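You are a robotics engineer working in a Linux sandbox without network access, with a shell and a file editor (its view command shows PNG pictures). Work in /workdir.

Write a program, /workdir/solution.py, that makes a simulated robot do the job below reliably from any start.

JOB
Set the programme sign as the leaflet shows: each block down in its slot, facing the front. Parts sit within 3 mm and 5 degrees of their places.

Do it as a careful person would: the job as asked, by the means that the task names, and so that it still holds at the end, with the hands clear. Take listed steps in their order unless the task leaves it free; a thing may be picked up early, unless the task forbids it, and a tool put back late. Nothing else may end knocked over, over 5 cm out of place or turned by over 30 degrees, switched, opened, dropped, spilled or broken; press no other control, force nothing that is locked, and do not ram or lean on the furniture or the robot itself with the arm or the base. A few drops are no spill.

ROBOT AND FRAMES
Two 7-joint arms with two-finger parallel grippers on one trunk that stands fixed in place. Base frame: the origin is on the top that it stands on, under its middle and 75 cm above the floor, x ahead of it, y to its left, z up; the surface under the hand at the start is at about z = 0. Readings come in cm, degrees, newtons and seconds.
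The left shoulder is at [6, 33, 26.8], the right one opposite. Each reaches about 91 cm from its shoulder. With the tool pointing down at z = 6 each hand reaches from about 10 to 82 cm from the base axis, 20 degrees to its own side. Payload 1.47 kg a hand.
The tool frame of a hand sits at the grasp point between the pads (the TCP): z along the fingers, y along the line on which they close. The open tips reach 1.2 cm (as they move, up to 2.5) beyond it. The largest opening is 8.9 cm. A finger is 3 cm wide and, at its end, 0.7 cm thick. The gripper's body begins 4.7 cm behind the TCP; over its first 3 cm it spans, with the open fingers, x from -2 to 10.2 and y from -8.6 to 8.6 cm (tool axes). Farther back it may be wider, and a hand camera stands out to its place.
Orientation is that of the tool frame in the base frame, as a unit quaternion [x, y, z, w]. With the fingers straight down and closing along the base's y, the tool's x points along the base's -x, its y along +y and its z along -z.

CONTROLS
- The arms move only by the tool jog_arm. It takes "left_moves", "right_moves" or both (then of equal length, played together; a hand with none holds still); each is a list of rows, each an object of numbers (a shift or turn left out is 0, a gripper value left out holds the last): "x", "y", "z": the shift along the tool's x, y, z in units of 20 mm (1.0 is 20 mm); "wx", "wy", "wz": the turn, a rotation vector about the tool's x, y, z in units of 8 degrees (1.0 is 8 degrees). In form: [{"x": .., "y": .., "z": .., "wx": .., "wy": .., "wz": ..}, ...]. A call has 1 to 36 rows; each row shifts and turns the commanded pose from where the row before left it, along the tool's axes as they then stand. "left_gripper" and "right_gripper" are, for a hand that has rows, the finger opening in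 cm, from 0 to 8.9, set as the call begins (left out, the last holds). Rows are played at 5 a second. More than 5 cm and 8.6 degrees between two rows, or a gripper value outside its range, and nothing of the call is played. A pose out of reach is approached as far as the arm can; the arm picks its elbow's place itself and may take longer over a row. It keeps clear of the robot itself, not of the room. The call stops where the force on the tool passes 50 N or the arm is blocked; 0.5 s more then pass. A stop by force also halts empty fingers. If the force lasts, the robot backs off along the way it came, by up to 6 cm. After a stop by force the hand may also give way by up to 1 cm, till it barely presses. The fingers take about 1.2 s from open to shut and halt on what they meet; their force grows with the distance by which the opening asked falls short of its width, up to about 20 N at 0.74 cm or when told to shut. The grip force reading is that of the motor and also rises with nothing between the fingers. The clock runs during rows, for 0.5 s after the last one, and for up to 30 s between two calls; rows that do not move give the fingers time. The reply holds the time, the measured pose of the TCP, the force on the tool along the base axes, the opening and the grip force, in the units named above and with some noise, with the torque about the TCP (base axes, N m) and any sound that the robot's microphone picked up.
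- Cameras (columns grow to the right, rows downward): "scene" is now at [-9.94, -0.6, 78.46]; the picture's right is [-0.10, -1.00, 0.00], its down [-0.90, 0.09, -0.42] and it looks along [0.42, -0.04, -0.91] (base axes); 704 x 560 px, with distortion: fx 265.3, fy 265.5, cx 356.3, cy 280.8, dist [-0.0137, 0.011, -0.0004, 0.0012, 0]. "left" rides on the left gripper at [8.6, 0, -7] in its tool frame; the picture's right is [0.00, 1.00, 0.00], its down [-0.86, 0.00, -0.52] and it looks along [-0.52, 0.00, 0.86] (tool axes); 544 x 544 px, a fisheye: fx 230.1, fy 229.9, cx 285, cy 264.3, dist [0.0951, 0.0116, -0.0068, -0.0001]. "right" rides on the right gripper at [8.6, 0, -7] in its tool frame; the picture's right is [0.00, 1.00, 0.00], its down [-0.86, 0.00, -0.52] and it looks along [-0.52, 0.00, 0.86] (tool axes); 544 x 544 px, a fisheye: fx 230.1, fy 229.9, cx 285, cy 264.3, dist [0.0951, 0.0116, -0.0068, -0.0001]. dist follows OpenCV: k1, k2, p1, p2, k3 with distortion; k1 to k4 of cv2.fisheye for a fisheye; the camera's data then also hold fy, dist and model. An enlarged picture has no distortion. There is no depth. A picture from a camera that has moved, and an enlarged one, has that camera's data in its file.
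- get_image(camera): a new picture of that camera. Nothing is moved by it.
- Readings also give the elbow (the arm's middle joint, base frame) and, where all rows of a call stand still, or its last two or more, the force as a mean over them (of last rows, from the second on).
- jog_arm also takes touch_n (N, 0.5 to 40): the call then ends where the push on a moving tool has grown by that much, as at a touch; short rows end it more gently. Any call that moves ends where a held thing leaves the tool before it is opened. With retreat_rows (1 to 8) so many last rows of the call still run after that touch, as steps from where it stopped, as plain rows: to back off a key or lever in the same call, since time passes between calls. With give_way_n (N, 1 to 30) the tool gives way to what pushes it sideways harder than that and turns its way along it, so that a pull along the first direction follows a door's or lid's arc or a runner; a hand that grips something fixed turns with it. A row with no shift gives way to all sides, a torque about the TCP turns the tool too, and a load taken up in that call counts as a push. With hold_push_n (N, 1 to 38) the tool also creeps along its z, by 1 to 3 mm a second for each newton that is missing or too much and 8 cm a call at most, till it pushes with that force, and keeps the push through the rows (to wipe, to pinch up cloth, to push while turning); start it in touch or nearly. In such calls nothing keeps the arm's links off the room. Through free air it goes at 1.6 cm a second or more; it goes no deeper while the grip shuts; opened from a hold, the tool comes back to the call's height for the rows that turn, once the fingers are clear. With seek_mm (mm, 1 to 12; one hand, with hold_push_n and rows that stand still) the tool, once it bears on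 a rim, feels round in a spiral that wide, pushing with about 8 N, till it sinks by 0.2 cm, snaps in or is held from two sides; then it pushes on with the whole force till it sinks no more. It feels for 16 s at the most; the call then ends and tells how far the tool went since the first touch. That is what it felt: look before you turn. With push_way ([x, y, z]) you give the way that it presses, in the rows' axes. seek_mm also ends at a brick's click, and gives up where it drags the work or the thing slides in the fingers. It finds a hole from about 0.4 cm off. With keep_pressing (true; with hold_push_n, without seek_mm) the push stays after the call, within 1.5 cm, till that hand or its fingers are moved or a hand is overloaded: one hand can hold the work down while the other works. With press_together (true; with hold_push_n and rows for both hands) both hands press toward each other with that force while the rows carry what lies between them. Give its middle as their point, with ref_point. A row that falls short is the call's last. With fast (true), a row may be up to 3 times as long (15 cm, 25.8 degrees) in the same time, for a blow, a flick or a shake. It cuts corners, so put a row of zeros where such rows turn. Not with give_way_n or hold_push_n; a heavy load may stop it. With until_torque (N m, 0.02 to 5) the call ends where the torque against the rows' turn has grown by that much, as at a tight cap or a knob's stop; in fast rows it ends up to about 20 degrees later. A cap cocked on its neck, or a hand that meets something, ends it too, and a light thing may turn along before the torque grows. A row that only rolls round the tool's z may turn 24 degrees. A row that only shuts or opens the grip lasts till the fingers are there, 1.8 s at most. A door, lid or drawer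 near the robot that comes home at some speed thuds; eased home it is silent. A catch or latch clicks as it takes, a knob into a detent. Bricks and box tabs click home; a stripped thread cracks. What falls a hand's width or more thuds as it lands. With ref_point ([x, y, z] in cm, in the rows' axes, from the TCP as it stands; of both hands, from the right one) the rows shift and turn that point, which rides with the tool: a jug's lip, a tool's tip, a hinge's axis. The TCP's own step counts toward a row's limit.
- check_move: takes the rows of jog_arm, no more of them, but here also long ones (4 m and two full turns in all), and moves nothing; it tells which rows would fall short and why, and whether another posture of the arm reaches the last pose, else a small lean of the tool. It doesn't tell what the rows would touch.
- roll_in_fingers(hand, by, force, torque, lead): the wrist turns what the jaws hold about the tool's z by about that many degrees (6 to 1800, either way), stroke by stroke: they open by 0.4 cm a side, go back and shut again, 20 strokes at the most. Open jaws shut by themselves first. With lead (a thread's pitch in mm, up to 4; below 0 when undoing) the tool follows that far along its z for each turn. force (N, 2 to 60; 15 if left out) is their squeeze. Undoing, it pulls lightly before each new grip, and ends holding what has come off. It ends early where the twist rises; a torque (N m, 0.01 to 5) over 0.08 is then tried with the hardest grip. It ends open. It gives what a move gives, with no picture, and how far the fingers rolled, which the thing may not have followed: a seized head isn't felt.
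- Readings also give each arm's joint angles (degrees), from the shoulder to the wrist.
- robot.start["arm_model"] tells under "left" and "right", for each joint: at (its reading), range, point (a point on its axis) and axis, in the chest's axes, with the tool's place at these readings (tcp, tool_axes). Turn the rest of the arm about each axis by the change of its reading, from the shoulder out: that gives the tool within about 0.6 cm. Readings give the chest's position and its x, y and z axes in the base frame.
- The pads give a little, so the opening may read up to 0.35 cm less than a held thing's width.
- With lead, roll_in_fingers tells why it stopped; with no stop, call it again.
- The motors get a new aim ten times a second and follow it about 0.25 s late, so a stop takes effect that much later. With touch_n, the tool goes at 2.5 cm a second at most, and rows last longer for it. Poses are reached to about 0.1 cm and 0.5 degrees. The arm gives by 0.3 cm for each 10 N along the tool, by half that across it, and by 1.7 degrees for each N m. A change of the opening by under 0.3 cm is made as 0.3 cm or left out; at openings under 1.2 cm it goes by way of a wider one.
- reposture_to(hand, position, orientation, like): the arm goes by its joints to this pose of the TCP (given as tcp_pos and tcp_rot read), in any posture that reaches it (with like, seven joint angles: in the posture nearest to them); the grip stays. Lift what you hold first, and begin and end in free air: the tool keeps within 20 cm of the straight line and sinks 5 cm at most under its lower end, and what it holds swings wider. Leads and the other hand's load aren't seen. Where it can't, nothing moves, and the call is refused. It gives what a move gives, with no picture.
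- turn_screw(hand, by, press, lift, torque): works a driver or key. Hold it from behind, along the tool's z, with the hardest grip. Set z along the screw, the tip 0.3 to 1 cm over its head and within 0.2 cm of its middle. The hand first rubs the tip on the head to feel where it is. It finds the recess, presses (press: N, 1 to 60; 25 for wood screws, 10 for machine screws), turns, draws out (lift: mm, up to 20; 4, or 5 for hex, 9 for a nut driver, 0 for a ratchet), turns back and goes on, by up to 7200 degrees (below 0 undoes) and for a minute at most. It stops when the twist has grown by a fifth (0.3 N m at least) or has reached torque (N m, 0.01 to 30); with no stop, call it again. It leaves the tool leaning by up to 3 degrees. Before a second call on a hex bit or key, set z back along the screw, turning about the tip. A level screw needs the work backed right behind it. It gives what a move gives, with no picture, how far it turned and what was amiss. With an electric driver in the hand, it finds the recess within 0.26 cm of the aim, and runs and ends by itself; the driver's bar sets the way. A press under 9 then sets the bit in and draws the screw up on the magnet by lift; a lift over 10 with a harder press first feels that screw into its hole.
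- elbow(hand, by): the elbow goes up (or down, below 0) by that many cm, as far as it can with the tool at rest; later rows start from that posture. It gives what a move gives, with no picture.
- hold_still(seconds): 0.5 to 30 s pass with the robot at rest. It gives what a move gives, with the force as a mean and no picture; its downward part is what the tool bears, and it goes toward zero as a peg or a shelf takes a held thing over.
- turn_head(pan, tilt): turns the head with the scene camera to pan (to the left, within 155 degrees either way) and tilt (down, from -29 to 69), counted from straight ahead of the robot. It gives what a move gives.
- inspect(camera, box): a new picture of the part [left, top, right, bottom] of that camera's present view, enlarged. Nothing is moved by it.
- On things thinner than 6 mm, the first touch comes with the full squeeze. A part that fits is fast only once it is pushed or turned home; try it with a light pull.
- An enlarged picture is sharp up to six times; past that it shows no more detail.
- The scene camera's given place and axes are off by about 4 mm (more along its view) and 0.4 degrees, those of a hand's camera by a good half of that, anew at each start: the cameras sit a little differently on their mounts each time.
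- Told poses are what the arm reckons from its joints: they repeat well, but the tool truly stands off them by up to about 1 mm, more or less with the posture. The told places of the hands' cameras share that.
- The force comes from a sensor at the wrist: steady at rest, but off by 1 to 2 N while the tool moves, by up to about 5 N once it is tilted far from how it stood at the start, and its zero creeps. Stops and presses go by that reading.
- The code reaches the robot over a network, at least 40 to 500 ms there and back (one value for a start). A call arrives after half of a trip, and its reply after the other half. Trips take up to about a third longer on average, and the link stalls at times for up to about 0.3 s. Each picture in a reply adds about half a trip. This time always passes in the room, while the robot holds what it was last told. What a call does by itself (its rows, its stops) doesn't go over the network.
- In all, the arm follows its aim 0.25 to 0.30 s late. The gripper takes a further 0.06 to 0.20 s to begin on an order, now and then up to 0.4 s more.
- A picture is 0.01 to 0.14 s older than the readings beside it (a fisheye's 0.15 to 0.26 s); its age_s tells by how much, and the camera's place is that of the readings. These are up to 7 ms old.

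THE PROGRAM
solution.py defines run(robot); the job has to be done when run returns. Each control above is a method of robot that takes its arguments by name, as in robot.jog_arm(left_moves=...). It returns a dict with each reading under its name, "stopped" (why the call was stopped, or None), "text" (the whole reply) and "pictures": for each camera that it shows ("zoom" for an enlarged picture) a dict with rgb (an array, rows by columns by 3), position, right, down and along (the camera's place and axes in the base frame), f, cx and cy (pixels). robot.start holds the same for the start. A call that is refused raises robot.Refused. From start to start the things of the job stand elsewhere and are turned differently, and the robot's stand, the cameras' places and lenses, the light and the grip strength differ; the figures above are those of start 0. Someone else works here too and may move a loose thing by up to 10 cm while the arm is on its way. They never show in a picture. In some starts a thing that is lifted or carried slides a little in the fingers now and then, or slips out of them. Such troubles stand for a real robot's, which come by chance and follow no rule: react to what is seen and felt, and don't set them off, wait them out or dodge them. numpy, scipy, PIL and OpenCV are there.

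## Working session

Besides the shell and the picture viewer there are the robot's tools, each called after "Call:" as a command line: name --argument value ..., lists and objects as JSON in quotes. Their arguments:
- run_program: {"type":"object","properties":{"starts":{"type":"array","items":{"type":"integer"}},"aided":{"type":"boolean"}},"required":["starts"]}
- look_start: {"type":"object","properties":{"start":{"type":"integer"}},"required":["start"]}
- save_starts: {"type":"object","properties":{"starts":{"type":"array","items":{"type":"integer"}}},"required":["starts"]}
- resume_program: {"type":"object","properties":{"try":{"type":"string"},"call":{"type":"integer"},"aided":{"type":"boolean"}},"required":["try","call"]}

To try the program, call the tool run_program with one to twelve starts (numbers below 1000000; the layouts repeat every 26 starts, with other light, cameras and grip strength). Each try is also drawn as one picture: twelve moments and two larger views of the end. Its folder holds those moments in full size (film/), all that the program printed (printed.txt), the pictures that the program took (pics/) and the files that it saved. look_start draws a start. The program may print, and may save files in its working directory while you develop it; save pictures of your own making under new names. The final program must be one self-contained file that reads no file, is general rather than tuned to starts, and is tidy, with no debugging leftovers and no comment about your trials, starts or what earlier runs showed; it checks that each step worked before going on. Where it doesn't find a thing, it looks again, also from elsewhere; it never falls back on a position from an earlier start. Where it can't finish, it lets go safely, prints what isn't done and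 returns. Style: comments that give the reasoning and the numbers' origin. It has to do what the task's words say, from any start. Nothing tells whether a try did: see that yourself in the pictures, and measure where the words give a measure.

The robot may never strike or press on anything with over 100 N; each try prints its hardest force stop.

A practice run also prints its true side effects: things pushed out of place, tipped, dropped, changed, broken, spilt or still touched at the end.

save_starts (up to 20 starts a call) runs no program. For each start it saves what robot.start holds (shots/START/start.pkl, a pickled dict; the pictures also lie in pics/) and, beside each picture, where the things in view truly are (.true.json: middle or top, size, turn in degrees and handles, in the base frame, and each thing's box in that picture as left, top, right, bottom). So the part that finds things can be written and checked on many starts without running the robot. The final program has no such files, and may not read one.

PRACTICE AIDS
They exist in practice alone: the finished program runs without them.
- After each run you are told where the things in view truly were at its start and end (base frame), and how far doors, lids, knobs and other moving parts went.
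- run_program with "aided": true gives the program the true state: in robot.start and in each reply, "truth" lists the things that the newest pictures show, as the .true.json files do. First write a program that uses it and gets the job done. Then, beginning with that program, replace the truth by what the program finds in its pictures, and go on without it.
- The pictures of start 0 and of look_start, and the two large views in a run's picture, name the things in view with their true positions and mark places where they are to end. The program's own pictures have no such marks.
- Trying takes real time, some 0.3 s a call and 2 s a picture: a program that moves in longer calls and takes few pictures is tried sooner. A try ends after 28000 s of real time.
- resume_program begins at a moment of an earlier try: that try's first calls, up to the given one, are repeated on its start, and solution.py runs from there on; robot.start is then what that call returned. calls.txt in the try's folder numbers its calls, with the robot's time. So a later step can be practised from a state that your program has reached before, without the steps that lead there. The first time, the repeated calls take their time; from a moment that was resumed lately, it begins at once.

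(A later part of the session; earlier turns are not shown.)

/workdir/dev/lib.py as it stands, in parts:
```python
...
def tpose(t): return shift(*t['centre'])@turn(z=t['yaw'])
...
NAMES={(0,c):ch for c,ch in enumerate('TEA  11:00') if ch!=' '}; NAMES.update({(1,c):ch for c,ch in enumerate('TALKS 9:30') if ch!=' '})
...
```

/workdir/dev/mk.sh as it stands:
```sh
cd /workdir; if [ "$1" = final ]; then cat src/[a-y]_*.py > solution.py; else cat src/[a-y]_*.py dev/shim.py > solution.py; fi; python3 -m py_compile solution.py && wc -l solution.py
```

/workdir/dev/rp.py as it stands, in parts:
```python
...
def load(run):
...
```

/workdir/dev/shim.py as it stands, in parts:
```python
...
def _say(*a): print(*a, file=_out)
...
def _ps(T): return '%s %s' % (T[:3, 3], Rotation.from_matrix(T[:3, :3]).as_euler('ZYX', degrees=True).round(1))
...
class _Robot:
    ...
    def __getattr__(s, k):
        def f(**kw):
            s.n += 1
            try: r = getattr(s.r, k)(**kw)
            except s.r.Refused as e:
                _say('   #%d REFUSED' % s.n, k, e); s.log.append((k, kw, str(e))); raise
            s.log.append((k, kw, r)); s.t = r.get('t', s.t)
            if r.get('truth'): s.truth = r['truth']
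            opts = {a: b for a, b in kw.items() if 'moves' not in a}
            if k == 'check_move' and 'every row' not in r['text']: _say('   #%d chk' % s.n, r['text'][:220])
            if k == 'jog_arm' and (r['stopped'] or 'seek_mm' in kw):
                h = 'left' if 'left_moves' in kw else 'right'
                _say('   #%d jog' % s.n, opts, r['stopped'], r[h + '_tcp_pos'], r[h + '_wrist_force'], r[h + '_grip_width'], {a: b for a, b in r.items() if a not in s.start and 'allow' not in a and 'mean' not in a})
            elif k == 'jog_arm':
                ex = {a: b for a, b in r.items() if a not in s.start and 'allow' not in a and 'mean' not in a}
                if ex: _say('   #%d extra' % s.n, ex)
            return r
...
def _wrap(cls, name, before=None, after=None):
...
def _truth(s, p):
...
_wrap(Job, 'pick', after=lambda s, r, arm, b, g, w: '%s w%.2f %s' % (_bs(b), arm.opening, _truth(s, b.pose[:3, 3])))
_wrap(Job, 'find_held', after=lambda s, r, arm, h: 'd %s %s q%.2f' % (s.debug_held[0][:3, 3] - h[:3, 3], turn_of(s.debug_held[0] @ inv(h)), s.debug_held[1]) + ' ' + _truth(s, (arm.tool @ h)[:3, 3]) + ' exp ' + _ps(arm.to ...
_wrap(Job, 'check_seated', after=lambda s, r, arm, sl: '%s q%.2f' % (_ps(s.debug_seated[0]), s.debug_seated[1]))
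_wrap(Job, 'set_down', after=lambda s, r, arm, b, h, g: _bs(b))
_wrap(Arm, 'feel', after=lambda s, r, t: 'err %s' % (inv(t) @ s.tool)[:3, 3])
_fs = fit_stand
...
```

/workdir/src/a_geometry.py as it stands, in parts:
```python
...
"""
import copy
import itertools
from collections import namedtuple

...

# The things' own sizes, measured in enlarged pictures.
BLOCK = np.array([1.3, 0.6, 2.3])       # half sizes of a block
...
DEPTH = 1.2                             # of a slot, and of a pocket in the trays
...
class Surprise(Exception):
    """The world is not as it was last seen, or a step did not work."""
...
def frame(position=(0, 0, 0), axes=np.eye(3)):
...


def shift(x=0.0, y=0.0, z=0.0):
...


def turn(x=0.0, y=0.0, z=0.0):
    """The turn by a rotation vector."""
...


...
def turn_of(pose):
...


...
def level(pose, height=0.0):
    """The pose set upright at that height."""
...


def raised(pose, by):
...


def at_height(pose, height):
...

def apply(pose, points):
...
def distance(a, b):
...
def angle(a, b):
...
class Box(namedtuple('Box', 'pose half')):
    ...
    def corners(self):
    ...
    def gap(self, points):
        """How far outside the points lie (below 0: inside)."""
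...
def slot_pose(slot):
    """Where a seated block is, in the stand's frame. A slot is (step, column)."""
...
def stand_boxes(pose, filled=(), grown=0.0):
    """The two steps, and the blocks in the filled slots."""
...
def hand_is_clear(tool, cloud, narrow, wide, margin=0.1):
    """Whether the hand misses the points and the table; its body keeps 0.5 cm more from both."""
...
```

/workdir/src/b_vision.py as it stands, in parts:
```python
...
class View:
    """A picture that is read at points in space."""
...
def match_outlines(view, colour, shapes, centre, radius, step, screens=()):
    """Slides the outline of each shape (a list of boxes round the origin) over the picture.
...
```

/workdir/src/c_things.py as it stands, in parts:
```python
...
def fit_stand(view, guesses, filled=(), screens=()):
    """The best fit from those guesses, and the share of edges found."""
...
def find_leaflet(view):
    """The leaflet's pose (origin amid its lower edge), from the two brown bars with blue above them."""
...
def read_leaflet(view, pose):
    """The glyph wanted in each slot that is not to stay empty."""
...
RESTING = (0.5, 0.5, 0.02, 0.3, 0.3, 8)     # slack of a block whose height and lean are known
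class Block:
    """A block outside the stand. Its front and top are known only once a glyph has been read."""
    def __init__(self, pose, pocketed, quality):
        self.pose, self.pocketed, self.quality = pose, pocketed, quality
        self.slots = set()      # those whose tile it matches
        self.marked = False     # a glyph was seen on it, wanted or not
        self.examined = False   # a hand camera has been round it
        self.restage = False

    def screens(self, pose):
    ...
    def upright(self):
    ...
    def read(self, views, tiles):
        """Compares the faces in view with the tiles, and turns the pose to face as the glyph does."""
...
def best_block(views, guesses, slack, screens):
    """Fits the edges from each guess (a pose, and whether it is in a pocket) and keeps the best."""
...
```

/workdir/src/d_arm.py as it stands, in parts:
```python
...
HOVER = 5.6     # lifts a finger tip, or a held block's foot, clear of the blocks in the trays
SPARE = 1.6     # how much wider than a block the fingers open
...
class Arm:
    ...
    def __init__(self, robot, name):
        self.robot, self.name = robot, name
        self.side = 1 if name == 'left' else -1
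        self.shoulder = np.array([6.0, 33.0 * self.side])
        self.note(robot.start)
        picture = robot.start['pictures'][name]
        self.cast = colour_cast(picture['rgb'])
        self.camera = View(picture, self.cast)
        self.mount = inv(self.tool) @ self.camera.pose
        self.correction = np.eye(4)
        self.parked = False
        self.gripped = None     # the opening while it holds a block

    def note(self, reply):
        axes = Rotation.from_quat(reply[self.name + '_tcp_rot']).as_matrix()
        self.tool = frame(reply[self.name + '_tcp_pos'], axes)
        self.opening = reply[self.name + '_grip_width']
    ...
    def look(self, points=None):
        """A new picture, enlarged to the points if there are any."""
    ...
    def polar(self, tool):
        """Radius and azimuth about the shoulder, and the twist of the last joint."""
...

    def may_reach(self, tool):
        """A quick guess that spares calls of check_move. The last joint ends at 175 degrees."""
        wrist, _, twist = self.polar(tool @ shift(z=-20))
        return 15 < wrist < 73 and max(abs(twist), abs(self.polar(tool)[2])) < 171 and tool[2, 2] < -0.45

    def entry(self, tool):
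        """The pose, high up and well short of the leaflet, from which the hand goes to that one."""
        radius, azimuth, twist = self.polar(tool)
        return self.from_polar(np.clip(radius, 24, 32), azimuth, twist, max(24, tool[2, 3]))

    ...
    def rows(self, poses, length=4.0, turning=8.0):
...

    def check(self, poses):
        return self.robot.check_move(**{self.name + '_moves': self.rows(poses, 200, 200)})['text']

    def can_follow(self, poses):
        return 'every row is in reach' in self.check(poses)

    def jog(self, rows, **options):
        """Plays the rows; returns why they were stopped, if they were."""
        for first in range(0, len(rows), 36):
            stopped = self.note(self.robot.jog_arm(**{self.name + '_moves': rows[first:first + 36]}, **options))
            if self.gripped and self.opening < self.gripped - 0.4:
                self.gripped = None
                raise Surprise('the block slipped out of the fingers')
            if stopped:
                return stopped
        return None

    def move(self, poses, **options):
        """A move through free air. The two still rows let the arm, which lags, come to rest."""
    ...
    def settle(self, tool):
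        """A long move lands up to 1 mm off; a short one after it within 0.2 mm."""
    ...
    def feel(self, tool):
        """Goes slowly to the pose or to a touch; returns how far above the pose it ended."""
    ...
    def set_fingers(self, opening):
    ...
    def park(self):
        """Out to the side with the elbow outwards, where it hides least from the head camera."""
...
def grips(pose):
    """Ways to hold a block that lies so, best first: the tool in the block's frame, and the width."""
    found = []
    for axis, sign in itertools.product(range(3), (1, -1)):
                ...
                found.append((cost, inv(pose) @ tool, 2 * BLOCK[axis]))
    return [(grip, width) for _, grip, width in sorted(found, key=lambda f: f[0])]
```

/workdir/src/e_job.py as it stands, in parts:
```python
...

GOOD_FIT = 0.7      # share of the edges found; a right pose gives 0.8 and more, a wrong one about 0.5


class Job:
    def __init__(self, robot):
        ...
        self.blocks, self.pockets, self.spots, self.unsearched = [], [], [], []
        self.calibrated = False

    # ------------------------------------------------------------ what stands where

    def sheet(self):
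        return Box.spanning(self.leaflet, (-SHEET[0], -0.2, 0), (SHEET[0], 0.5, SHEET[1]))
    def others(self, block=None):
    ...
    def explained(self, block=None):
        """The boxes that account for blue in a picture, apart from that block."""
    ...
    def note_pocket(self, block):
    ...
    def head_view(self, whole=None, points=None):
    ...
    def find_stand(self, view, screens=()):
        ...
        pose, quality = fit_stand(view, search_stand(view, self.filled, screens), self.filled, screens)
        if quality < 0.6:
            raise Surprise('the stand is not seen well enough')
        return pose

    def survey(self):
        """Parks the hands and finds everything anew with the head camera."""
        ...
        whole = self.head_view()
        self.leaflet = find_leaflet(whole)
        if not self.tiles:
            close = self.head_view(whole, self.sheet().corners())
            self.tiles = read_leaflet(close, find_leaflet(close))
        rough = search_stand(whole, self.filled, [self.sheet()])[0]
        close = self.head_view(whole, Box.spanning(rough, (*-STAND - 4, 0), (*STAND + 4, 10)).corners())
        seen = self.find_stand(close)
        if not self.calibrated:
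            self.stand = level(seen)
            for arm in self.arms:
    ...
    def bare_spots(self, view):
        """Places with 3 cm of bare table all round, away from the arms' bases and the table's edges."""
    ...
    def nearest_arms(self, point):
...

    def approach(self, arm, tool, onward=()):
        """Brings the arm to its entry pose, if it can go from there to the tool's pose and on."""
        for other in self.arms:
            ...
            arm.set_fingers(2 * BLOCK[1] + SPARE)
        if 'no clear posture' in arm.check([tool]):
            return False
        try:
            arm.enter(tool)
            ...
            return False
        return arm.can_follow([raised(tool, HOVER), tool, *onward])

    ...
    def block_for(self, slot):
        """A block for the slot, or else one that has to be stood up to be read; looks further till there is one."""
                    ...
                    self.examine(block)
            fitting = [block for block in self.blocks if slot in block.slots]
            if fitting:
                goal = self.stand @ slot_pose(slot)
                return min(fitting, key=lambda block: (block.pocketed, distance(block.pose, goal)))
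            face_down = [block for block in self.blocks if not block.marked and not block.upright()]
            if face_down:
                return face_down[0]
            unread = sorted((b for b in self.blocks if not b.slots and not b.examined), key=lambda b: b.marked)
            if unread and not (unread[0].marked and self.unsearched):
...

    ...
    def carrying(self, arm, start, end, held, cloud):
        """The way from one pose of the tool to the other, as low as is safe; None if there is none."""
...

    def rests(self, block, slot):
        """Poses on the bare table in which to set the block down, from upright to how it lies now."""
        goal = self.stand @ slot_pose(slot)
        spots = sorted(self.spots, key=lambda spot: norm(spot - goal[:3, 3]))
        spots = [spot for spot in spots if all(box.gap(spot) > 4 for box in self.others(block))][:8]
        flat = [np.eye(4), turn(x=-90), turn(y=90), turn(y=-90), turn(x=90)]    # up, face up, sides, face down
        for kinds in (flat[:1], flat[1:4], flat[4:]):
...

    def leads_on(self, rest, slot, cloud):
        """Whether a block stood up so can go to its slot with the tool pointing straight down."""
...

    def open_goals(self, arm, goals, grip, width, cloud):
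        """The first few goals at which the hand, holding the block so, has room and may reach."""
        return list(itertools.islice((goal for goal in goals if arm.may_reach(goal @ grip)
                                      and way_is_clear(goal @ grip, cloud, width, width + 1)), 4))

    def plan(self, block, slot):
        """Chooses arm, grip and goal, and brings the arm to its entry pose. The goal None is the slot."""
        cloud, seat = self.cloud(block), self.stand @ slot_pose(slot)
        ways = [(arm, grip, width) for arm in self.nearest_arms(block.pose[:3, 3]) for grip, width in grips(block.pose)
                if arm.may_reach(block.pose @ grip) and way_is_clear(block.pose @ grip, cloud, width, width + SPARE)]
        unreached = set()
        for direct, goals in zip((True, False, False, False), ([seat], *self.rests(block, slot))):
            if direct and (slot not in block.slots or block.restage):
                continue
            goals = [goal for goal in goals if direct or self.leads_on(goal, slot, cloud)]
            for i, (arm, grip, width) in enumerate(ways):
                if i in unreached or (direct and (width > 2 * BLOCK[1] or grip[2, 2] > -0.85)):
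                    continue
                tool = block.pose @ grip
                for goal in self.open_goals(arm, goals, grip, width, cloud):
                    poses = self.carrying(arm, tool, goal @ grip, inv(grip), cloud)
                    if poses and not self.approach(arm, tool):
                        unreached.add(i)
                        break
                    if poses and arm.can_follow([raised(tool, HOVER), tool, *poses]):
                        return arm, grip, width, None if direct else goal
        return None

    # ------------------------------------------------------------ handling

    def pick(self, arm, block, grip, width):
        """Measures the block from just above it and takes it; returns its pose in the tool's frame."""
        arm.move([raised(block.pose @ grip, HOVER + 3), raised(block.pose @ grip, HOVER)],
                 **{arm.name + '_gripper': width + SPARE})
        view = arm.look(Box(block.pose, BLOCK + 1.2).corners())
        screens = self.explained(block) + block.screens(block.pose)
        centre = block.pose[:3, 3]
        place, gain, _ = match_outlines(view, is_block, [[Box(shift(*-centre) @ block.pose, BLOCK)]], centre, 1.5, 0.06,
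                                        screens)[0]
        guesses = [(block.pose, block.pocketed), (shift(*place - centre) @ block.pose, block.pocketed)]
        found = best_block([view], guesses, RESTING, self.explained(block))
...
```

```bash
cd /workdir && python3 - <<'E'
import re
p='src/d_arm.py'; s=open(p).read()
s=s.replace("""        self.shoulder = np.array([6.0, 33.0 * self.side])
        self.note(robot.start)
""","""        self.shoulder = np.array([6.0, 33.0 * self.side])
        self.held = None        # the pose of the block that it holds, in the tool's frame
        self.note(robot.start)
""")
s=s.replace("""        self.parked = False
        self.gripped = None     # the opening while it holds a block

""","""
""")
s=s.replace("""        self.parked = False
        return reply['stopped']
""","""        self.parked = False
        if self.held is not None and self.opening < BLOCK[1]:
            self.held = None
            raise Surprise('the block slipped out of the fingers')
        return reply['stopped']
""")
a=s.index("    def may_reach"); b=s.index("    def entry")
s=s[:a]+'''    def stretch(self, tool):
        """From shoulder to wrist, which by the arm model lies 24.7 behind the TCP and 7.6 off the tool's axis."""
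        way = apply(inv(tool), (*self.shoulder, 26.8)) + (0, 0, 24.7)
        return np.hypot(way[2], norm(way[:2]) - 7.6)

    def may_reach(self, tool):
        """A quick guess that spares calls of check_move.

        The elbow's range allows a stretch of 13.4 to 64.9; near the lower end the arm swings its
        elbow about and falls short. The last joint ends at 175 degrees.
        """
        twists = self.polar(tool)[2], self.polar(tool @ shift(z=-20))[2]
        return 14.2 < self.stretch(tool) < 63.8 and max(np.abs(twists)) < 171 and tool[2, 2] < -0.45

'''+s[b:]
s=s.replace("""    def check(self, poses):
        return self.robot.check_move(**{self.name + '_moves': self.rows(poses, 200, 200)})['text']

    def can_follow(self, poses):
        return 'every row is in reach' in self.check(poses)
""","""    def can_follow(self, poses):
        reply = self.robot.check_move(**{self.name + '_moves': self.rows(poses, 200, 200)})
        return 'every row is in reach' in reply['text']
""")
s=s.replace("""            if self.gripped and self.opening < self.gripped - 0.4:
                self.gripped = None
                raise Surprise('the block slipped out of the fingers')
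""","")
s=s.replace("""        self.gripped = None
        self.jog([{'x': 0}] * 4""","""        self.held = None
        self.jog([{'x': 0}] * 4""")
s=s.replace('''"""Ways to hold a block that lies so, best first: the tool in the block's frame, and the width."""''','''"""Ways to hold a block that lies so: how awkward it is, the tool in the block's frame, and the width."""''')
s=s.replace("    return [(grip, width) for _, grip, width in sorted(found, key=lambda f: f[0])]\n","""    return found


def way_is_clear(tool, cloud, narrow, wide, margin=0.1):
    \"\"\"Whether the hand has room at the pose and on its way down to it.\"\"\"
    return all(hand_is_clear(raised(tool, by), cloud, narrow, wide, margin) for by in (0, 2, 4.5, 9))
""")
open(p,'w').write(s)

p='src/e_job.py'; s=open(p).read()
s=s.replace("""        self.calibrated = False

""","""        self.calibrated = False
        self.failed = []        # (arm, pose of its tool) where a pick or an insertion went wrong
        self.tries = Counter()  # picks made for each slot

""",1)
s=s.replace("""        if quality < 0.6:
            raise Surprise('the stand is not seen well enough')""","""        if quality < GOOD_FIT:
            raise Surprise('the stand is not seen well enough')""")
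s=s.replace("""        self.leaflet = find_leaflet(whole)
        if not self.tiles:
            close = self.head_view(whole, self.sheet().corners())
            self.tiles = read_leaflet(close, find_leaflet(close))
""","""        try:
            self.leaflet = find_leaflet(whole)
        except Surprise:
            if not self.tiles:      # once it is read, blocks in the stand may well hide its bars
                raise
        if not self.tiles:
            close = self.head_view(whole, self.sheet().corners())
            self.tiles = read_leaflet(close, find_leaflet(close))
""")
s=s.replace("""        if 'no clear posture' in arm.check([tool]):
            return False
""","")
s=s.replace("def approach(self, arm, tool, onward=()):","def approach(self, arm, tool):").replace("if it can go from there to the tool's pose and on.","if it can go from there to the tool's pose.").replace("return arm.can_follow([raised(tool, HOVER), tool, *onward])","return arm.can_follow([raised(tool, HOVER), tool])")
s=s.replace("""            fitting = [block for block in self.blocks if slot in block.slots]
            if fitting:
                goal = self.stand @ slot_pose(slot)
                return min(fitting, key=lambda block: (block.pocketed, distance(block.pose, goal)))
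            face_down = [block for block in self.blocks if not block.marked and not block.upright()]
            if face_down:
                return face_down[0]
""","""            fitting = [block for block in self.blocks if slot in block.slots]
            face_down = [block for block in self.blocks if not block.marked and not block.upright()]
            on_stand = [block for block in face_down if stand_boxes(self.stand)[0].gap(block.pose[:3, 3]) < 6]
            if fitting or face_down:
                goal = self.stand @ slot_pose(slot)
                return min(on_stand or fitting or face_down, key=lambda b: (b.pocketed, distance(b.pose, goal)))
""")
a=s.index("    def open_goals")
s=s[:a]+'''    def open_goals(self, arm, goals, grip, width, cloud):
        """The first few goals at which the hand, holding the block so, has room and may reach."""
        return list(itertools.islice((goal for goal in goals if arm.may_reach(goal @ grip)
                                      and way_is_clear(goal @ grip, cloud, width, width + 1)), 4))

    def failures(self, arm, *tools):
        return sum(who is arm and distance(pose, tool) < 1 and angle(pose, tool) < 10
                   for who, pose in self.failed for tool in tools)

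    def plan(self, block, slot):
        """Chooses arm, grip and goal, and brings the arm to its entry pose. The goal None is the slot."""
        cloud, seat = self.cloud(block), self.stand @ slot_pose(slot)
        ways = [(cost + rank + 3 * self.failures(arm, block.pose @ grip, seat @ grip), arm, grip, width)
                for cost, grip, width in grips(block.pose)
                for rank, arm in enumerate(self.nearest_arms(block.pose[:3, 3]))
                if arm.may_reach(block.pose @ grip) and way_is_clear(block.pose @ grip, cloud, width, width + SPARE)]
        ways.sort(key=lambda way: way[0])
        unreached = []
        for direct, goals in zip((True, False, False, False), ([seat], *self.rests(block, slot))):
            goals = [goal for goal in goals if (slot in block.slots if direct else self.leads_on(goal, slot, cloud))]
            for _, arm, grip, width in ways:
                tool = block.pose @ grip
                if any(who is arm and angle(pose, tool) < 5 for who, pose in unreached):
                    continue
                # Into the slot only by the faces, and with the hand no more than 45 degrees from plumb.
                if direct and (width > 2 * BLOCK[1] or grip[2, 2] > -0.69 or self.failures(arm, seat @ grip) > 1):
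                    continue
                for goal in self.open_goals(arm, goals, grip, width, cloud):
                    poses = self.carrying(arm, tool, goal @ grip, inv(grip), cloud)
                    if poses and not self.approach(arm, tool):
                        unreached.append((arm, tool))
                        break
                    if poses and arm.can_follow([raised(tool, HOVER), tool, *poses]):
                        return arm, grip, width, None if direct else goal
        return None

    # ------------------------------------------------------------ handling

    def pick(self, arm, block, grip, width):
        """Measures the block from just above it and takes it."""
        self.failed.append((arm, block.pose @ grip))    # struck off again if all goes well
        arm.move([raised(block.pose @ grip, HOVER + 3), raised(block.pose @ grip, HOVER)],
                 **{arm.name + '_gripper': float(width + SPARE)})
        view = arm.look(Box(block.pose, BLOCK + 1.2).corners())
        screens = self.explained(block) + block.screens(block.pose)
        centre = block.pose[:3, 3]
        place, gain, _ = match_outlines(view, is_block, [[Box(shift(*-centre) @ block.pose, BLOCK)]], centre, 1.5, 0.06,
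                                        screens)[0]
        guesses = [(block.pose, block.pocketed), (shift(*place - centre) @ block.pose, block.pocketed)]
        found = best_block([view], guesses, RESTING, self.explained(block))
        if found.quality < GOOD_FIT or gain < 1.5:
            raise Surprise('a block is not where it was')
        block.pose = found.pose
        self.note_pocket(block)
        tool = block.pose @ grip
        arm.move([raised(tool, 3.2)])
        if arm.feel(tool) > 0.3:
            raise Surprise('the fingers did not get down to the block')
        arm.settle(tool)
        off = inv(arm.tool) @ tool
        arm.set_fingers(0)
        if not -0.4 < arm.opening - width < 0.2:    # the pads give by up to 0.35 cm
            arm.set_fingers(width + SPARE)
            raise Surprise('the fingers did not close on the block')
        # The pads square and centre the block; an error along them stays.
        arm.held = shift(off[0, 3], 0, off[2, 3]) @ turn(y=turn_of(off)[1]) @ inv(grip)
        self.blocks.remove(block)
        self.failed.pop()

    def find_held(self, arm):
        """Looks where the block now is in the fingers.

        The camera sees it edge on, which hardly tells a turn from a shift along the line of sight;
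        so it counts as having slid only where that fits the picture clearly better.
        """
        view = arm.look(Box(arm.tool @ arm.held, BLOCK + 1.5).corners())
        view.screens = []

        def fit(slid, slack):
            return fit_edges([view], block_edges, arm.tool @ shift(z=slid) @ arm.held, slack, lambda pose: (),
                             (0.6, 0.4, 0.3, 0.2, 0.2), arm.tool)

        firm = fit(0, (0.3, 0.1, 0.02, 0.1, 0.1, 0.1))
        loose = max((fit(slid, (0.5, 0.1, 0.5, 0.1, 8, 0.1)) for slid in (0, 0.7, 1.4, -0.7)), key=lambda f: f[1])
        pose, quality = loose if loose[1] > firm[1] + 0.05 else firm
        if quality > 0.5:
            arm.held = inv(arm.tool) @ pose

    def watch_stand(self, arm):
        """The stand as the hand's camera sees it from close by; None if it has been moved.

        From there all slots look alike, so the fit begins at the last known pose. In doubt the
        hand rises till the stand's ends are in view.
        """
        screens = [self.sheet(), Box(arm.tool @ arm.held, BLOCK + 0.7)]
        pose, quality = fit_stand(arm.look(), [self.stand], self.filled, screens)
        if quality < 0.8 or distance(pose, self.stand) > 0.6 or angle(pose, self.stand) > 2:
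            low = arm.tool
            arm.move([arm.entry(low)] if arm.stretch(raised(low, 10)) > 62 else [raised(low, 10)])
            found = self.find_stand(arm.look(), [Box(arm.tool @ arm.held, BLOCK + 0.7)])
            if distance(found, pose) > 0.6 or angle(found, pose) > 2:
                self.stand = level(found)
                return None
            arm.move([low])
        self.stand = level(pose)
        return pose

    def insert(self, arm, slot):
        """Carries the held block to its slot and feels it in; where it won't go, it stays in the hand."""
        seat = slot_pose(slot)
        for _ in range(4):
            # Look from between the steps, where no other block stands behind the held one.
            camera = apply(seat @ inv(arm.held), arm.mount[:3, 3])[0]
            lookout = shift(np.clip(camera, -13, 13) - camera, 0.2 - seat[1, 3]) @ seat
            ways = (self.carrying(arm, arm.tool, self.stand @ end @ inv(arm.held), arm.held, self.cloud())
                    for end in (lookout, seat))
            way = next((way[:-1] for way in ways if way and arm.can_follow(way[:-1])), None)
            if way is None:
                break
            arm.move(way)
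            seen = self.watch_stand(arm)
            if seen is None:
                continue
            self.find_held(arm)
            tool = frame((seen @ seat)[:3, 3], self.stand[:3, :3]) @ inv(arm.held)
            above, ready = at_height(tool, arm.tool[2, 3]), raised(tool, DEPTH + 0.4)
            if not (way_is_clear(tool, self.cloud(), 2 * BLOCK[1], 2 * BLOCK[1] + 1, 0.03)
                    and arm.can_follow([above, tool])):
                break
            arm.move([above])
            if arm.feel(ready) < 0.2:
                arm.settle(ready)
            # The slot leaves 0.6 mm a side, less than the arm's own error: mostly the block lands on the rim.
            if arm.feel(raised(tool, -0.3)) > 0.55:
                arm.jog([{'x': 0}] * 3, hold_push_n=8, seek_mm=4, push_way=(-arm.tool[2, :3]).tolist())
            if abs(arm.tool[2, 3] - tool[2, 3]) < DEPTH / 3:
                arm.set_fingers(2 * BLOCK[1] + 1)
                self.check_seated(arm, slot)
                return
        self.failed.append((arm, self.stand @ seat @ inv(arm.held)))

    def check_seated(self, arm, slot):
        arm.move([raised(arm.tool, 4)])
        arm.move([raised(arm.tool, 2)], **{arm.name + '_gripper': float(2 * BLOCK[1] + SPARE)})
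        seat = self.stand @ slot_pose(slot)
        view = arm.look(Box(seat, BLOCK + 1.2).corners())
        found = best_block([view], [(seat, True)], (0.3, 0.3, 0.3, 2, 2, 2), stand_boxes(self.stand, self.filled)[2:])
        if found.quality < 0.5 or distance(found.pose, seat) > 0.4:
            raise Surprise('the block does not sit in its slot')
        self.filled.add(slot)

    def set_down(self, arm, goals):
        """Sets the held block down by touch at the first goal in reach, and returns that goal."""
        cloud, grip = self.cloud(), inv(arm.held)
        for goal in goals:
            tool = goal @ grip
            way = (self.open_goals(arm, [goal], grip, arm.opening, cloud)
                   and self.carrying(arm, arm.tool, tool, arm.held, cloud))
            if way and arm.can_follow(way):
                arm.move(way[:-1] + [raised(tool, 2.5)])
                if abs(self.let_go(arm, raised(tool, -1.0)) - 1.0) > 0.4:
                    raise Surprise('the block did not come down as it was held')
                return goal
        raise Surprise('there is no place to set the block down')

    def let_go(self, arm, lowest):
        """Lowers the held block till it bears on something, and leaves it; returns how far short of `lowest`."""
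        short = arm.feel(lowest)
        arm.set_fingers(arm.opening + 1)
        arm.move([raised(arm.tool, HOVER)])
        return short

    def free_hands(self):
        """Puts down what a hand still holds: on the bare table, or failing that just where it is."""
        for arm in self.arms:
            try:
                if arm.held is not None:
                    self.set_down(arm, itertools.chain(*self.rests(arm.tool[:3, 3])))
            except Surprise:
                if arm.held is not None:
                    self.let_go(arm, at_height(arm.tool, 2.5))

    def fill(self, slot):
        """Takes one step towards filling the slot; False if there is none to take."""
        block = self.block_for(slot)
        if block is None:
            return False
        seat = self.stand @ slot_pose(slot)
        if slot in block.slots and distance(block.pose, seat) < 0.3 and angle(block.pose, seat) < 5:
            self.blocks.remove(block)
            self.filled.add(slot)
            return True
        self.tries[slot] += 1
        planned = self.plan(block, slot)
        if planned is None:
            return False
        arm, grip, width, goal = planned
        self.pick(arm, block, grip, width)
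        if goal is None:
            self.insert(arm, slot)
        if arm.held is not None:
            cloud = self.cloud()
            rests = (rest for rest in itertools.chain(*self.rests(seat[:3, 3])) if self.leads_on(rest, slot, cloud))
            block.pose = self.set_down(arm, itertools.chain([] if goal is None else [goal], rests))
            block.pocketed, block.examined = False, bool(block.slots)
            self.blocks.append(block)
        return True

    def open_slots(self):
        """The slots still worth a try, the lower step first: blocks on the upper one are in the hand's way."""
        return sorted(slot for slot in self.tiles if slot not in self.filled and self.tries[slot] < PICKS)


def run(robot):
    job, idle = Job(robot), 0
    for _ in range(SURVEYS):
        try:
            job.free_hands()
            job.survey()
            if not job.open_slots() or idle > 1:
                break
            idle += 1
            while any(job.fill(slot) for slot in job.open_slots()):
                idle = 0
        except (Surprise, robot.Refused) as trouble:
            print('Looking again:', trouble)
    else:
        with contextlib.suppress(Surprise, robot.Refused):
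            job.free_hands()
            for arm in job.arms:
                arm.park()
    missing = ['%s step, slot %d' % (('lower', 'upper')[step], column + 1)
               for step, column in sorted(set(job.tiles) - job.filled)]
    if not job.tiles:
        print('Not done: the leaflet could not be read.')
    else:
        print('Not done: ' + '; '.join(missing) if missing else 'The sign is set.')
'''
s=s.replace('''    def rests(self, block, slot):
        """Poses on the bare table in which to set the block down, from upright to how it lies now."""
        goal = self.stand @ slot_pose(slot)
        spots = sorted(self.spots, key=lambda spot: norm(spot - goal[:3, 3]))
        spots = [spot for spot in spots if all(box.gap(spot) > 4 for box in self.others(block))][:8]
''','''    def rests(self, near, block=None):
        """Poses on the bare table in which to set a block down, in three ranks, nearest first."""
        boxes = self.others(block) + stand_boxes(self.stand)
        spots = sorted(self.spots, key=lambda spot: norm(spot - near))
        spots = [spot for spot in spots if all(box.gap(spot) > 4 for box in boxes)][:8]
''').replace("*self.rests(block, slot))):","*self.rests(seat[:3, 3], block))):")
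s=s.replace("""a wrong one about 0.5
""","""a wrong one about 0.5
PICKS = 10          # for one slot; a block that falls face down needs up to three more
SURVEYS = 40
""")
open(p,'w').write(s)
p='src/a_geometry.py'; s=open(p).read()
s=s.replace("import copy\n","import contextlib\nimport copy\n").replace("from collections import namedtuple","from collections import Counter, namedtuple")
open(p,'w').write(s)
p='src/c_things.py'; s=open(p).read()
s=s.replace("        self.restage = False\n","")
open(p,'w').write(s)

p='dev/shim.py'; s=open(p).read()
a=s.index("_wrap(Job, 'find_held'"); b=s.index("_wrap(Arm, 'feel'")
s=s[:a]+'''_fh = Job.find_held
def _find_held(s, arm):
    h = arm.held; _fits.clear(); _fh(s, arm)
    _say('#%d t%.0f find_held d %s %s q %s' % (s.robot.n, s.robot.t, arm.held[:3, 3] - h[:3, 3], turn_of(arm.held @ inv(h)), np.array([q for p, q in _fits])), _truth(s, (arm.tool @ h)[:3, 3]), 'est', (arm.tool @ arm.held)[:3, 3])
Job.find_held = _find_held
_fits = []; _fe = fit_edges
def fit_edges(*a, **k):
    r = _fe(*a, **k); _fits.append(r); return r
_wrap(Job, 'check_seated', after=lambda s, r, arm, sl: '%s q%.2f' % (_ps(inv(s.stand @ slot_pose(sl)) @ _fits[-1][0]), _fits[-1][1]))
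_wrap(Job, 'set_down', after=lambda s, r, arm, g: _ps(r))
'''+s[b:]
s=s.replace("""_say('   #%d jog' % s.n, opts, r['stopped'], r[h + '_tcp_pos'], r[h + '_wrist_force'], r[h + '_grip_width'], {a: b for a, b in r.items() if a not in s.start and 'allow' not in a and 'mean' not in a})""",
"""_say('   #%d jog' % s.n, 'SEEK' if 'seek_mm' in kw else '', 'TOUCH' if 'as was asked' in str(r['stopped']) else 'SANK' if 'it sank' in str(r['stopped']) else str(r['stopped'])[:150], r[h + '_tcp_pos'], r[h + '_wrist_force'], r[h + '_grip_width'], {a[:30]: b for a, b in r.items() if a not in s.start and 'allow' not in a and 'mean' not in a and 'stopped' not in a})""")
s=s.replace("r['text'][:220]","r['text'].replace(' (1 is at the shoulder)', '').replace('another posture of the arm reaches the last pose', 'AP').replace(' hand would fall short', '')[:160]")
open(p,'w').write(s)
E
sh dev/mk.sh; cd dev; cat > v3.py <<'E'
# offline planning over true layouts
from lib import *
import json
class R:
    class Refused(Exception): pass
def truth(s): return json.load(open(glob.glob(f'/workdir/shots/{s}/**/*scene*.true.json',recursive=True)[0]))
from multiprocessing import Pool
def one(s):
    r=R(); r.start=pickle.load(open(f'/workdir/shots/{s}/start.pkl','rb')); T=truth(s)
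    T=T if isinstance(T,list) else T['things']
    j=Job(r); j.stand=level(tpose([t for t in T if 'stand' in t['name']][0]))
    whole=View(r.start['pictures']['scene'],j.cast)
    try: j.leaflet=find_leaflet(whole)
    except Surprise: j.leaflet=shift(42,0)@turn(z=-90)@turn(x=-30)
    j.spots=j.bare_spots(whole)
    key={'colon':':','number one':'1','number zero':'0','number nine':'9','number three':'3'}
    for t in T:
        if 'block' not in t['name']: continue
        n=t['name'].replace(' block',''); ch=key.get(n,n[-1].upper())
        b=Block(tpose(t),t['centre'][2]>3,1); b.slots={k for k,v in NAMES.items() if v==ch}; b.examined=b.marked=True; j.blocks.append(b); j.note_pocket(b)
    j.approach=lambda a,t:True
    for a in j.arms: a.can_follow=lambda p:True
    out=[]
    for slot in sorted(NAMES):
        c=[b for b in j.blocks if slot in b.slots]
        if c:
            b=j.block_for(slot); t0=time.time(); p=j.plan(b,slot); dt=time.time()-t0
            if p is None: out.append('%s NONE%s'%(NAMES[slot],b.pose[:2,3]))
            else:
                arm,g,w,goal=p; tilt=np.degrees(np.arccos(-g[2,2]))
                if goal is not None or tilt>5: out.append('%s%s %s w%.1f t%.0f%s'%(NAMES[slot],b.pose[:2,3].round().astype(int),arm.name[0],w,tilt,'' if goal is None else ' STAGE z%.1f %.0fs'%(goal[2,3],dt)))
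            j.blocks.remove(b)
        j.filled.add(slot)
    return '%d: '%s+' | '.join(out)
if __name__=='__main__':
    for o in Pool(4).map(one,range(26)): print(o)
E
nproc; time python3 v3.py
```

```text
1381 solution.py
2
0: :[ 23 -42] r w1.2 t15
1: 
2: K[22 37] r w1.2 t15
3: A[ 20 -41] r w1.2 t15 | :[ 20 -47] r w1.2 t15
4: :[ 22 -42] r w1.2 t15
5: :[ 19 -40] r w1.2 t30
6: 
7: E[25 43] r w1.2 t15 | A[ 16 -15] r w1.2 t15 | K[18 46] l w1.2 t15
8: K[22 37] r w1.2 t15 | 9[ 26 -38] r w1.2 t15
9: K[22 37] r w1.2 t15
10: :[ 20 -41] l w1.2 t15
11: K[22 42] l w1.2 t15
12: K[22 37] r w1.2 t15 | :[ 22 -37] r w1.2 t30
13: :[ 17 -42] l w1.2 t15 | 0[ 32 -36] r w1.2 t15
14: L[26 40] l w1.2 t15 | :[ 22 -37] l w1.2 t15
15: :[ 22 -37] r w1.2 t30
16: :[ 23 -36] r w1.2 t30
17: L[26 40] l w1.2 t15 | :[ 22 -37] l w1.2 t15
18: 
19: :[ 22 -37] r w1.2 t30 | K[22 37] r w1.2 t15
20: :[ 23 -41] r w1.2 t15
21: 0[ 37 -41] r w1.2 t15 | A[ 22 -41] r w1.2 t15 | :[ 22 -47] l w1.2 t30
22: L[24 40] l w1.2 t15 | 9[ 24 -40] r w1.2 t15
23: :[ 21 -41] r w1.2 t15
24: :[ 18 -42] l w1.2 t15
25: A[ 20 -40] r w1.2 t30 | :[ 20 -45] r w1.2 t15/workdir/dev/v3.py:30: RuntimeWarning: invalid value encountered in arccos
  arm,g,w,goal=p; tilt=np.degrees(np.arccos(-g[2,2]))
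/workdir/dev/v3.py:30: RuntimeWarning: invalid value encountered in arccos
  arm,g,w,goal=p; tilt=np.degrees(np.arccos(-g[2,2]))
/workdir/dev/v3.py:30: RuntimeWarning: invalid value encountered in arccos
  arm,g,w,goal=p; tilt=np.degrees(np.arccos(-g[2,2]))

real	1m31.512s
user	2m49.377s
sys	0m0.339s
```

Call:
run_program --starts '[1,2,7,18]' --aided true

```text
start 1: the program ran to its end; ended at 1122 s after 752 calls; force stops 0; side effects: none; picture: runs/014_start1/film.png
truly, at the start (base frame, cm): stepped sign stand middle [23.5, 0.6, 3.4], turned -99.0 degrees; letter t block middle [20.9, 25.1, 3.2], turned -90.0 degrees; letter a block middle [20.2, -30.2, 3.2], turned -88.0 degrees; letter l block middle [28.3, 39.6, 3.2], turned -90.0 degrees; letter k block middle [20.9, 36.7, 3.2], turned -90.0 degrees; letter s block middle [35.9, 31.0, 3.2], turned -90.0 degrees; number nine block middle [28.0, -38.7, 3.2], turned -88.0 degrees; colon block middle [20.4, -36.0, 3.2], turned -88.0 degrees; number three block middle [27.4, -21.3, 3.2], turned -88.0 degrees; number zero block middle [35.2, -29.7, 3.2], turned -88.0 degrees; letter t block middle [35.9, 25.2, 3.2], turned -90.0 degrees; letter e block middle [28.4, 33.8, 3.2], turned -90.0 degrees; letter a block middle [20.0, -24.4, 3.2], turned -88.0 degrees; number one block middle [35.0, -23.9, 3.2], turned -88.0 degrees; number one block middle [35.4, -35.5, 3.2], turned -88.0 degrees; colon block middle [28.4, 22.2, 3.2], turned -90.0 degrees
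truly, at the end (base frame, cm): stepped sign stand middle [23.5, 0.6, 3.4], turned -99.0 degrees; letter t block middle [23.0, 14.7, 3.9], turned -100.0 degrees; letter a block middle [20.2, -30.2, 3.2], turned -88.0 degrees; letter l block middle [28.3, 39.6, 3.2], turned -90.0 degrees; letter k block middle [20.9, 36.7, 3.2], turned -90.0 degrees; letter s block middle [35.9, 31.0, 3.2], turned -90.0 degrees; number nine block middle [28.0, -38.6, 3.2], turned -88.0 degrees; colon block middle [19.9, -10.0, 4.1], turned -156.0 degrees; number three block middle [27.4, -21.3, 3.2], turned -88.0 degrees; number zero block middle [32.8, -20.5, 2.2], turned 47.0 degrees; letter t block middle [35.9, 25.2, 3.2], turned -90.0 degrees; letter e block middle [22.5, 11.6, 3.9], turned -99.0 degrees; letter a block middle [22.0, 8.6, 3.9], turned -99.0 degrees; number one block middle [20.5, -0.4, 3.9], turned -100.0 degrees; number one block middle [22.9, -3.9, 5.1], turned -100.0 degrees; colon block middle [19.5, -6.4, 3.9], turned -99.0 degrees
Looking again: there is no place to set the block down
Looking again: there is no place to set the block down
Looking again: there is no place to set the block down
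Looking again: a block is not where it was
Looking again: the block slipped out of the fingers
Looking again: it found no way there; nothing moved
Not done: lower step, slot 7; lower step, slot 9; lower step, slot 10; upper step, slot 1; upper step, slot 2; upper step, slot 3; upper step, slot 4; upper step, slot 5; upper step, slot 7; upper step, slot 8; upper step, slot 9; upper step, slot 10

start 2: the program ran to its end; ended at 1870 s after 1060 calls; force stops 0; side effects: none; picture: runs/014_start2/film.png
truly, at the start (base frame, cm): stepped sign stand middle [26.5, 0.9, 3.4], turned -93.0 degrees; letter t block middle [22.0, 25.4, 3.2], turned -90.0 degrees; letter a block middle [22.3, -30.2, 3.2], turned -91.0 degrees; letter l block middle [29.5, 39.9, 3.2], turned -90.0 degrees; letter k block middle [22.0, 37.0, 3.2], turned -90.0 degrees; letter s block middle [37.0, 31.2, 3.2], turned -90.0 degrees; number nine block middle [29.6, -39.1, 3.2], turned -91.0 degrees; colon block middle [22.1, -36.0, 3.2], turned -91.0 degrees; number three block middle [30.0, -21.7, 3.2], turned -91.0 degrees; number zero block middle [37.3, -30.6, 3.2], turned -91.0 degrees; letter t block middle [37.0, 25.4, 3.2], turned -90.0 degrees; letter e block middle [29.5, 34.1, 3.2], turned -90.0 degrees; letter a block middle [22.4, -24.4, 3.2], turned -91.0 degrees; number one block middle [37.4, -24.8, 3.2], turned -91.0 degrees; number one block middle [37.1, -36.3, 3.2], turned -91.0 degrees; colon block middle [29.5, 22.5, 3.2], turned -90.0 degrees
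truly, at the end (base frame, cm): stepped sign stand middle [26.5, 0.9, 3.4], turned -93.0 degrees; letter t block middle [24.3, 14.8, 3.9], turned -93.0 degrees; letter a block middle [30.2, 11.5, 7.9], turned -93.0 degrees; letter l block middle [25.9, 0.6, 3.4], turned 0.0 degrees; letter k block middle [29.9, 5.4, 7.9], turned -92.0 degrees; letter s block middle [29.8, 2.3, 7.9], turned -93.0 degrees; number nine block middle [29.5, -3.8, 7.9], turned -92.0 degrees; colon block middle [23.4, -6.6, 3.9], turned -93.0 degrees; number three block middle [29.2, -9.9, 7.9], turned -92.0 degrees; number zero block middle [23.1, -12.7, 3.9], turned -93.0 degrees; letter t block middle [30.4, 14.5, 7.9], turned -92.0 degrees; letter e block middle [27.0, 5.3, 5.1], turned -93.0 degrees; letter a block middle [24.1, 8.7, 3.9], turned -92.0 degrees; number one block middle [23.7, -0.5, 3.9], turned -93.0 degrees; number one block middle [23.5, -3.5, 3.9], turned -93.0 degrees; colon block middle [26.5, -3.8, 4.7], turned -92.0 degrees
Looking again: there is no place to set the block down
Looking again: there is no place to set the block down
Looking again: there is no place to set the block down
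Looking again: there is no place to set the block down
Not done: lower step, slot 2; upper step, slot 3; upper step, slot 8; upper step, slot 10

start 7: the program ran to its end; ended at 1160 s after 720 calls; force stops 0; side effects: none; picture: runs/014_start7/film.png
truly, at the start (base frame, cm): stepped sign stand middle [20.9, 9.4, 3.4], turned -90.0 degrees; letter t block middle [17.8, 34.0, 3.2], turned -89.0 degrees; letter a block middle [16.0, -20.6, 3.2], turned -90.0 degrees; letter l block middle [25.1, 48.6, 3.2], turned -89.0 degrees; letter k block middle [17.7, 45.6, 3.2], turned -89.0 degrees; letter s block middle [32.7, 39.9, 3.2], turned -89.0 degrees; number nine block middle [23.5, -29.2, 3.2], turned -90.0 degrees; colon block middle [16.0, -26.4, 3.2], turned -90.0 degrees; number three block middle [23.4, -11.8, 3.2], turned -90.0 degrees; number zero block middle [31.0, -20.5, 3.2], turned -90.0 degrees; letter t block middle [32.8, 34.1, 3.2], turned -89.0 degrees; letter e block middle [25.2, 42.8, 3.2], turned -89.0 degrees; letter a block middle [16.0, -14.8, 3.2], turned -90.0 degrees; number one block middle [31.0, -14.7, 3.2], turned -90.0 degrees; number one block middle [31.0, -26.3, 3.2], turned -90.0 degrees; colon block middle [25.3, 31.2, 3.2], turned -89.0 degrees
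truly, at the end (base frame, cm): stepped sign stand middle [20.9, 9.4, 3.4], turned -90.0 degrees; letter t block middle [17.7, 33.9, 3.2], turned -89.0 degrees; letter a block middle [24.0, 20.0, 7.9], turned -90.0 degrees; letter l block middle [24.0, 17.0, 7.9], turned -90.0 degrees; letter k block middle [24.0, 14.0, 7.9], turned -90.0 degrees; letter s block middle [24.0, 11.0, 7.9], turned -90.0 degrees; number nine block middle [24.1, 4.9, 7.9], turned -90.0 degrees; colon block middle [18.1, 1.7, 3.9], turned -90.0 degrees; number three block middle [24.1, -1.2, 7.9], turned -90.0 degrees; number zero block middle [18.1, -4.4, 3.9], turned -90.0 degrees; letter t block middle [32.7, 34.1, 3.2], turned -89.0 degrees; letter e block middle [18.0, 20.1, 3.9], turned -90.0 degrees; letter a block middle [18.0, 17.0, 3.9], turned -89.0 degrees; number one block middle [18.0, 7.8, 3.9], turned -90.0 degrees; number one block middle [18.1, 4.7, 3.9], turned -89.0 degrees; colon block middle [24.1, 1.8, 7.9], turned -89.0 degrees
Looking again: the left hand did not get through (None)
Not done: lower step, slot 1; upper step, slot 1

start 18: the program ran to its end; ended at 839 s after 574 calls; force stops 0; side effects: none; picture: runs/014_start18/film.png
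truly, at the start (base frame, cm): stepped sign stand middle [24.0, 0.9, 3.4], turned -150.0 degrees; letter t block middle [21.3, 24.7, 3.2], turned -92.0 degrees; letter a block middle [20.3, -29.7, 3.2], turned -94.0 degrees; letter l block middle [29.2, 39.0, 3.2], turned -92.0 degrees; letter k block middle [21.7, 36.3, 3.2], turned -92.0 degrees; letter s block middle [36.5, 30.1, 3.2], turned -92.0 degrees; number nine block middle [27.2, -38.9, 3.2], turned -94.0 degrees; colon block middle [19.9, -35.5, 3.2], turned -94.0 degrees; number three block middle [30.5, -19.7, 3.2], turned 115.0 degrees; number zero block middle [35.3, -30.8, 3.2], turned -94.0 degrees; letter t block middle [36.3, 24.3, 3.2], turned -92.0 degrees; letter e block middle [29.1, 33.2, 3.2], turned -92.0 degrees; letter a block middle [20.7, -23.9, 3.2], turned -94.0 degrees; number one block middle [35.7, -25.0, 3.2], turned -94.0 degrees; number one block middle [34.9, -36.5, 3.2], turned -94.0 degrees; colon block middle [28.7, 21.6, 3.2], turned -92.0 degrees
truly, at the end (base frame, cm): stepped sign stand middle [24.0, 0.9, 3.4], turned -150.0 degrees; letter t block middle [37.4, 4.9, 7.9], turned -151.0 degrees; letter a block middle [34.8, 3.4, 7.9], turned -149.0 degrees; letter l block middle [32.2, 1.9, 7.9], turned -150.0 degrees; letter k block middle [28.0, 3.1, 5.1], turned -150.0 degrees; letter s block middle [26.9, -1.2, 7.9], turned -151.0 degrees; number nine block middle [21.5, -4.2, 7.9], turned -150.0 degrees; colon block middle [18.9, -5.6, 7.9], turned -150.0 degrees; number three block middle [16.3, -7.2, 7.9], turned -150.0 degrees; number zero block middle [10.7, -3.5, 3.9], turned -151.0 degrees; letter t block middle [34.5, 10.1, 3.9], turned -149.0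 degrees; letter e block middle [31.9, 8.6, 3.9], turned -151.0 degrees; letter a block middle [29.3, 7.1, 3.9], turned -150.0 degrees; number one block middle [21.3, 2.6, 3.9], turned -150.0 degrees; number one block middle [18.6, 1.1, 3.9], turned -150.0 degrees; colon block middle [16.0, -0.5, 3.9], turned -151.0 degrees
Looking again: there is no place to set the block down
Looking again: there is no place to set the block down
Not done: upper step, slot 4; upper step, slot 10
```

```bash
cd /workdir && grep -v "feel ->" runs/014_start2/out.txt | cut -c1-190 | sed -n 11,50p; grep -c chk runs/014_start*/out.txt; tail -qn1 runs/014_start*/out.txt | cut -c1-30
```

```text
#48 t84 calibrate -> right [ 0.26 -0.05  0.08] [ 0.1  0.2 -0.1] stand [26.53  0.94  0.  ] [-92.6   0.    0. ]
   stand [26.2   1.4  -0.35] [-92.   -0.1  -0.4] q0.98
#54 t90 survey -> [26.53  0.94  0.  ] [-92.6   0.    0. ] filled 0 spots 19: : L T 0 K T E S ? ? : 1 1 0 A 0 A 3 9 ?
#54 t90 survey -> [26.53  0.94  0.  ] [-92.6   0.    0. ] filled 0 spots 19: : L T 0 K T E S ? ? : 1 1 0 A 0 A 3 9 ?
#57 t100 plan -> (0, 0) T@[21.96 25.38  3.2 ] [-89.1  -0.    0. ]P q0.89 ('right', 'w1.2', '[0.  0.  2.2] [180.  -0.   0.]', 'SLOT')
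#63 t112 pick -> T@[22.06 25.42  3.2 ] [-89.6   0.   -0. ]P q0.89 w1.20 | true letter t block [22.1, 25.4, 3.2] yaw -89.0 tilt 0
   stand [26.55  0.94  0.01] [-92.6  -0.    0.2] q0.98
#67 t116 find_held d [-0.09  0.07  0.  ] [ 0.03  0.01 -0.01] q [0.86 0.86 0.86 0.57 0.82] | true letter t block [26.9, 5.2, 10.4] yaw -93.0 tilt 1 est [26.93  5.16 10.31]
   #72 jog  TOUCH [24.27, 14.93, 7.1] [-0.2, -0.8, 0.8] 1.2 {}
   #73 jog SEEK SANK [24.24, 14.86, 6.07] [0.7, -1.0, 1.7] 1.2 {'the right tool went since the ': [-0.05, -0.08, -1.01]}
#77 t134 check_seated -> [ 0.07 -0.03 -0.16] [ 0.2 -0.3 -0.4] q1.00
#82 t144 plan -> (0, 1) E@[29.46 34.08  3.2 ] [-89.7  -0.    0. ]P q1.00 ('left', 'w1.2', '[ 0.  -0.   2.2] [180.  -0.   0.]', 'SLOT')
#88 t154 pick -> E@[29.56 34.13  3.2 ] [-89.7   0.    0. ]P q1.00 w1.20 | true letter e block [29.7, 34.1, 3.2] yaw -90.0 tilt 0
   stand [26.51  0.98  0.  ] [-92.5   0.1   0.2] q0.95
#92 t159 find_held d [-0.32  0.04  0.22] [ 0.01  4.73 -0.01] q [0.86 0.82 0.93 0.64 0.82] | true letter e block [27.0, 5.3, 10.4] yaw -93.0 tilt 0 est [26.98  5.07 10.11]
!!! SURPRISE there is no place to set the block down
!!! SURPRISE there is no place to set the block down
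   #93 jog  TOUCH [26.95, 5.39, 9.29] [-0.4, 0.3, 0.9] 1.2 {}
   stand [26.53  0.94 -0.02] [-92.6  -0.   -0.1] q0.98
#102 t171 survey -> [26.51  0.98  0.  ] [-92.5   0.    0. ] filled 1 spots 16: : L T 0 K S ? ? E@[27.89  5.49  3.2 ] [-92.8  -0.   -0.1]F q0.90 3 : 1 1 A 0 0 A ? 9
#102 t171 examine E@[27.89  5.49  3.2 ] [-92.8  -0.   -0.1]F q0.90
#102 t171 view_from -> [27.89  5.49  3.2 ] az 177 None
#102 t171 view_from -> [27.89  5.49  3.2 ] az 357 None
#102 t171 view_from -> [27.89  5.49  3.2 ] az 267 None
#102 t171 view_from -> [27.89  5.49  3.2 ] az 447 None
#102 t171 examine -> E@[27.89  5.49  3.2 ] [-92.8  -0.   -0.1]F q0.90 REMOVED | true letter e block [27.0, 5.3, 5.1] yaw -93.0 tilt 0
#105 t185 view_from -> [18. 45.  6.] az 90 ('left', '[13.09 50.97 17.05] [  55.2   -0.  -179.7]')
#111 t197 view_from -> [ 18. -45.   6.] az -90 ('right', '[ 22.88 -50.91  17.07] [-124.8   -0.3  179.8]')
#117 t207 view_from -> [34.  0.  6.] az 0 ('left', '[40.1   4.97 17.04] [-34.9  -0.1 179.8]')
#122 t216 view_from -> [16. 16.  6.] az 90 ('left', '[11.13 21.99 17.01] [  55.    -0.1 -179.9]')
#128 t228 view_from -> [ 16. -16.   6.] az -90 ('right', '[ 20.95 -22.    17.1 ] [-125.    -0.3 -179.7]')
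#134 t240 view_from -> [38. 35.  6.] az 90 ('left', '[33.02 41.01 17.04] [ 54.8   0.1 179.9]')
#140 t250 view_from -> [ 38. -35.   6.] az -90 ('right', '[ 42.88 -40.94  17.05] [-125.     0.1 -179.9]')
#141 t250 examine ?@[21.96 31.19  3.2 ] [90.   0.1 -0. ]P q1.00
#146 t261 view_from -> [21.96 31.19  3.2 ] az -0 ('left', '[27.97 36.17 14.27] [ -35.2   -0.2 -179.9]')
   #151 chk right: row 1, 2 (row 1: the arm would meet the other arm; short by 6.7 cm and 0.0 degrees; no clear posture reaches the last pose from here)
   #153 chk right: row 1, 2 (row 1: the arm would meet the other arm; short by 15.0 cm and 0.0 degrees; no clear posture reaches the last pose from here)
   #155 chk right: row 1, 2 (row 1: the arm would meet the other arm; short by 6.0 cm and 0.0 degrees; no clear posture reaches the last pose from here)
   #157 chk right: row 1, 2 (row 1: the arm would meet the other arm; short by 6.6 cm and 0.0 degrees; no clear posture reaches the last pose from here)
   #159 chk right: row 1, 2 (row 1: the arm would meet the other arm; short by 12.8 cm and 0.0 degrees; no clear posture reaches the last pose from here)
runs/014_start1/out.txt:2
runs/014_start18/out.txt:4
runs/014_start2/out.txt:35
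runs/014_start7/out.txt:108
calls 752 real 524 truth [('st
calls 574 real 437 truth [('st
calls 1060 real 807 truth [('s
calls 720 real 541 truth [('st
```

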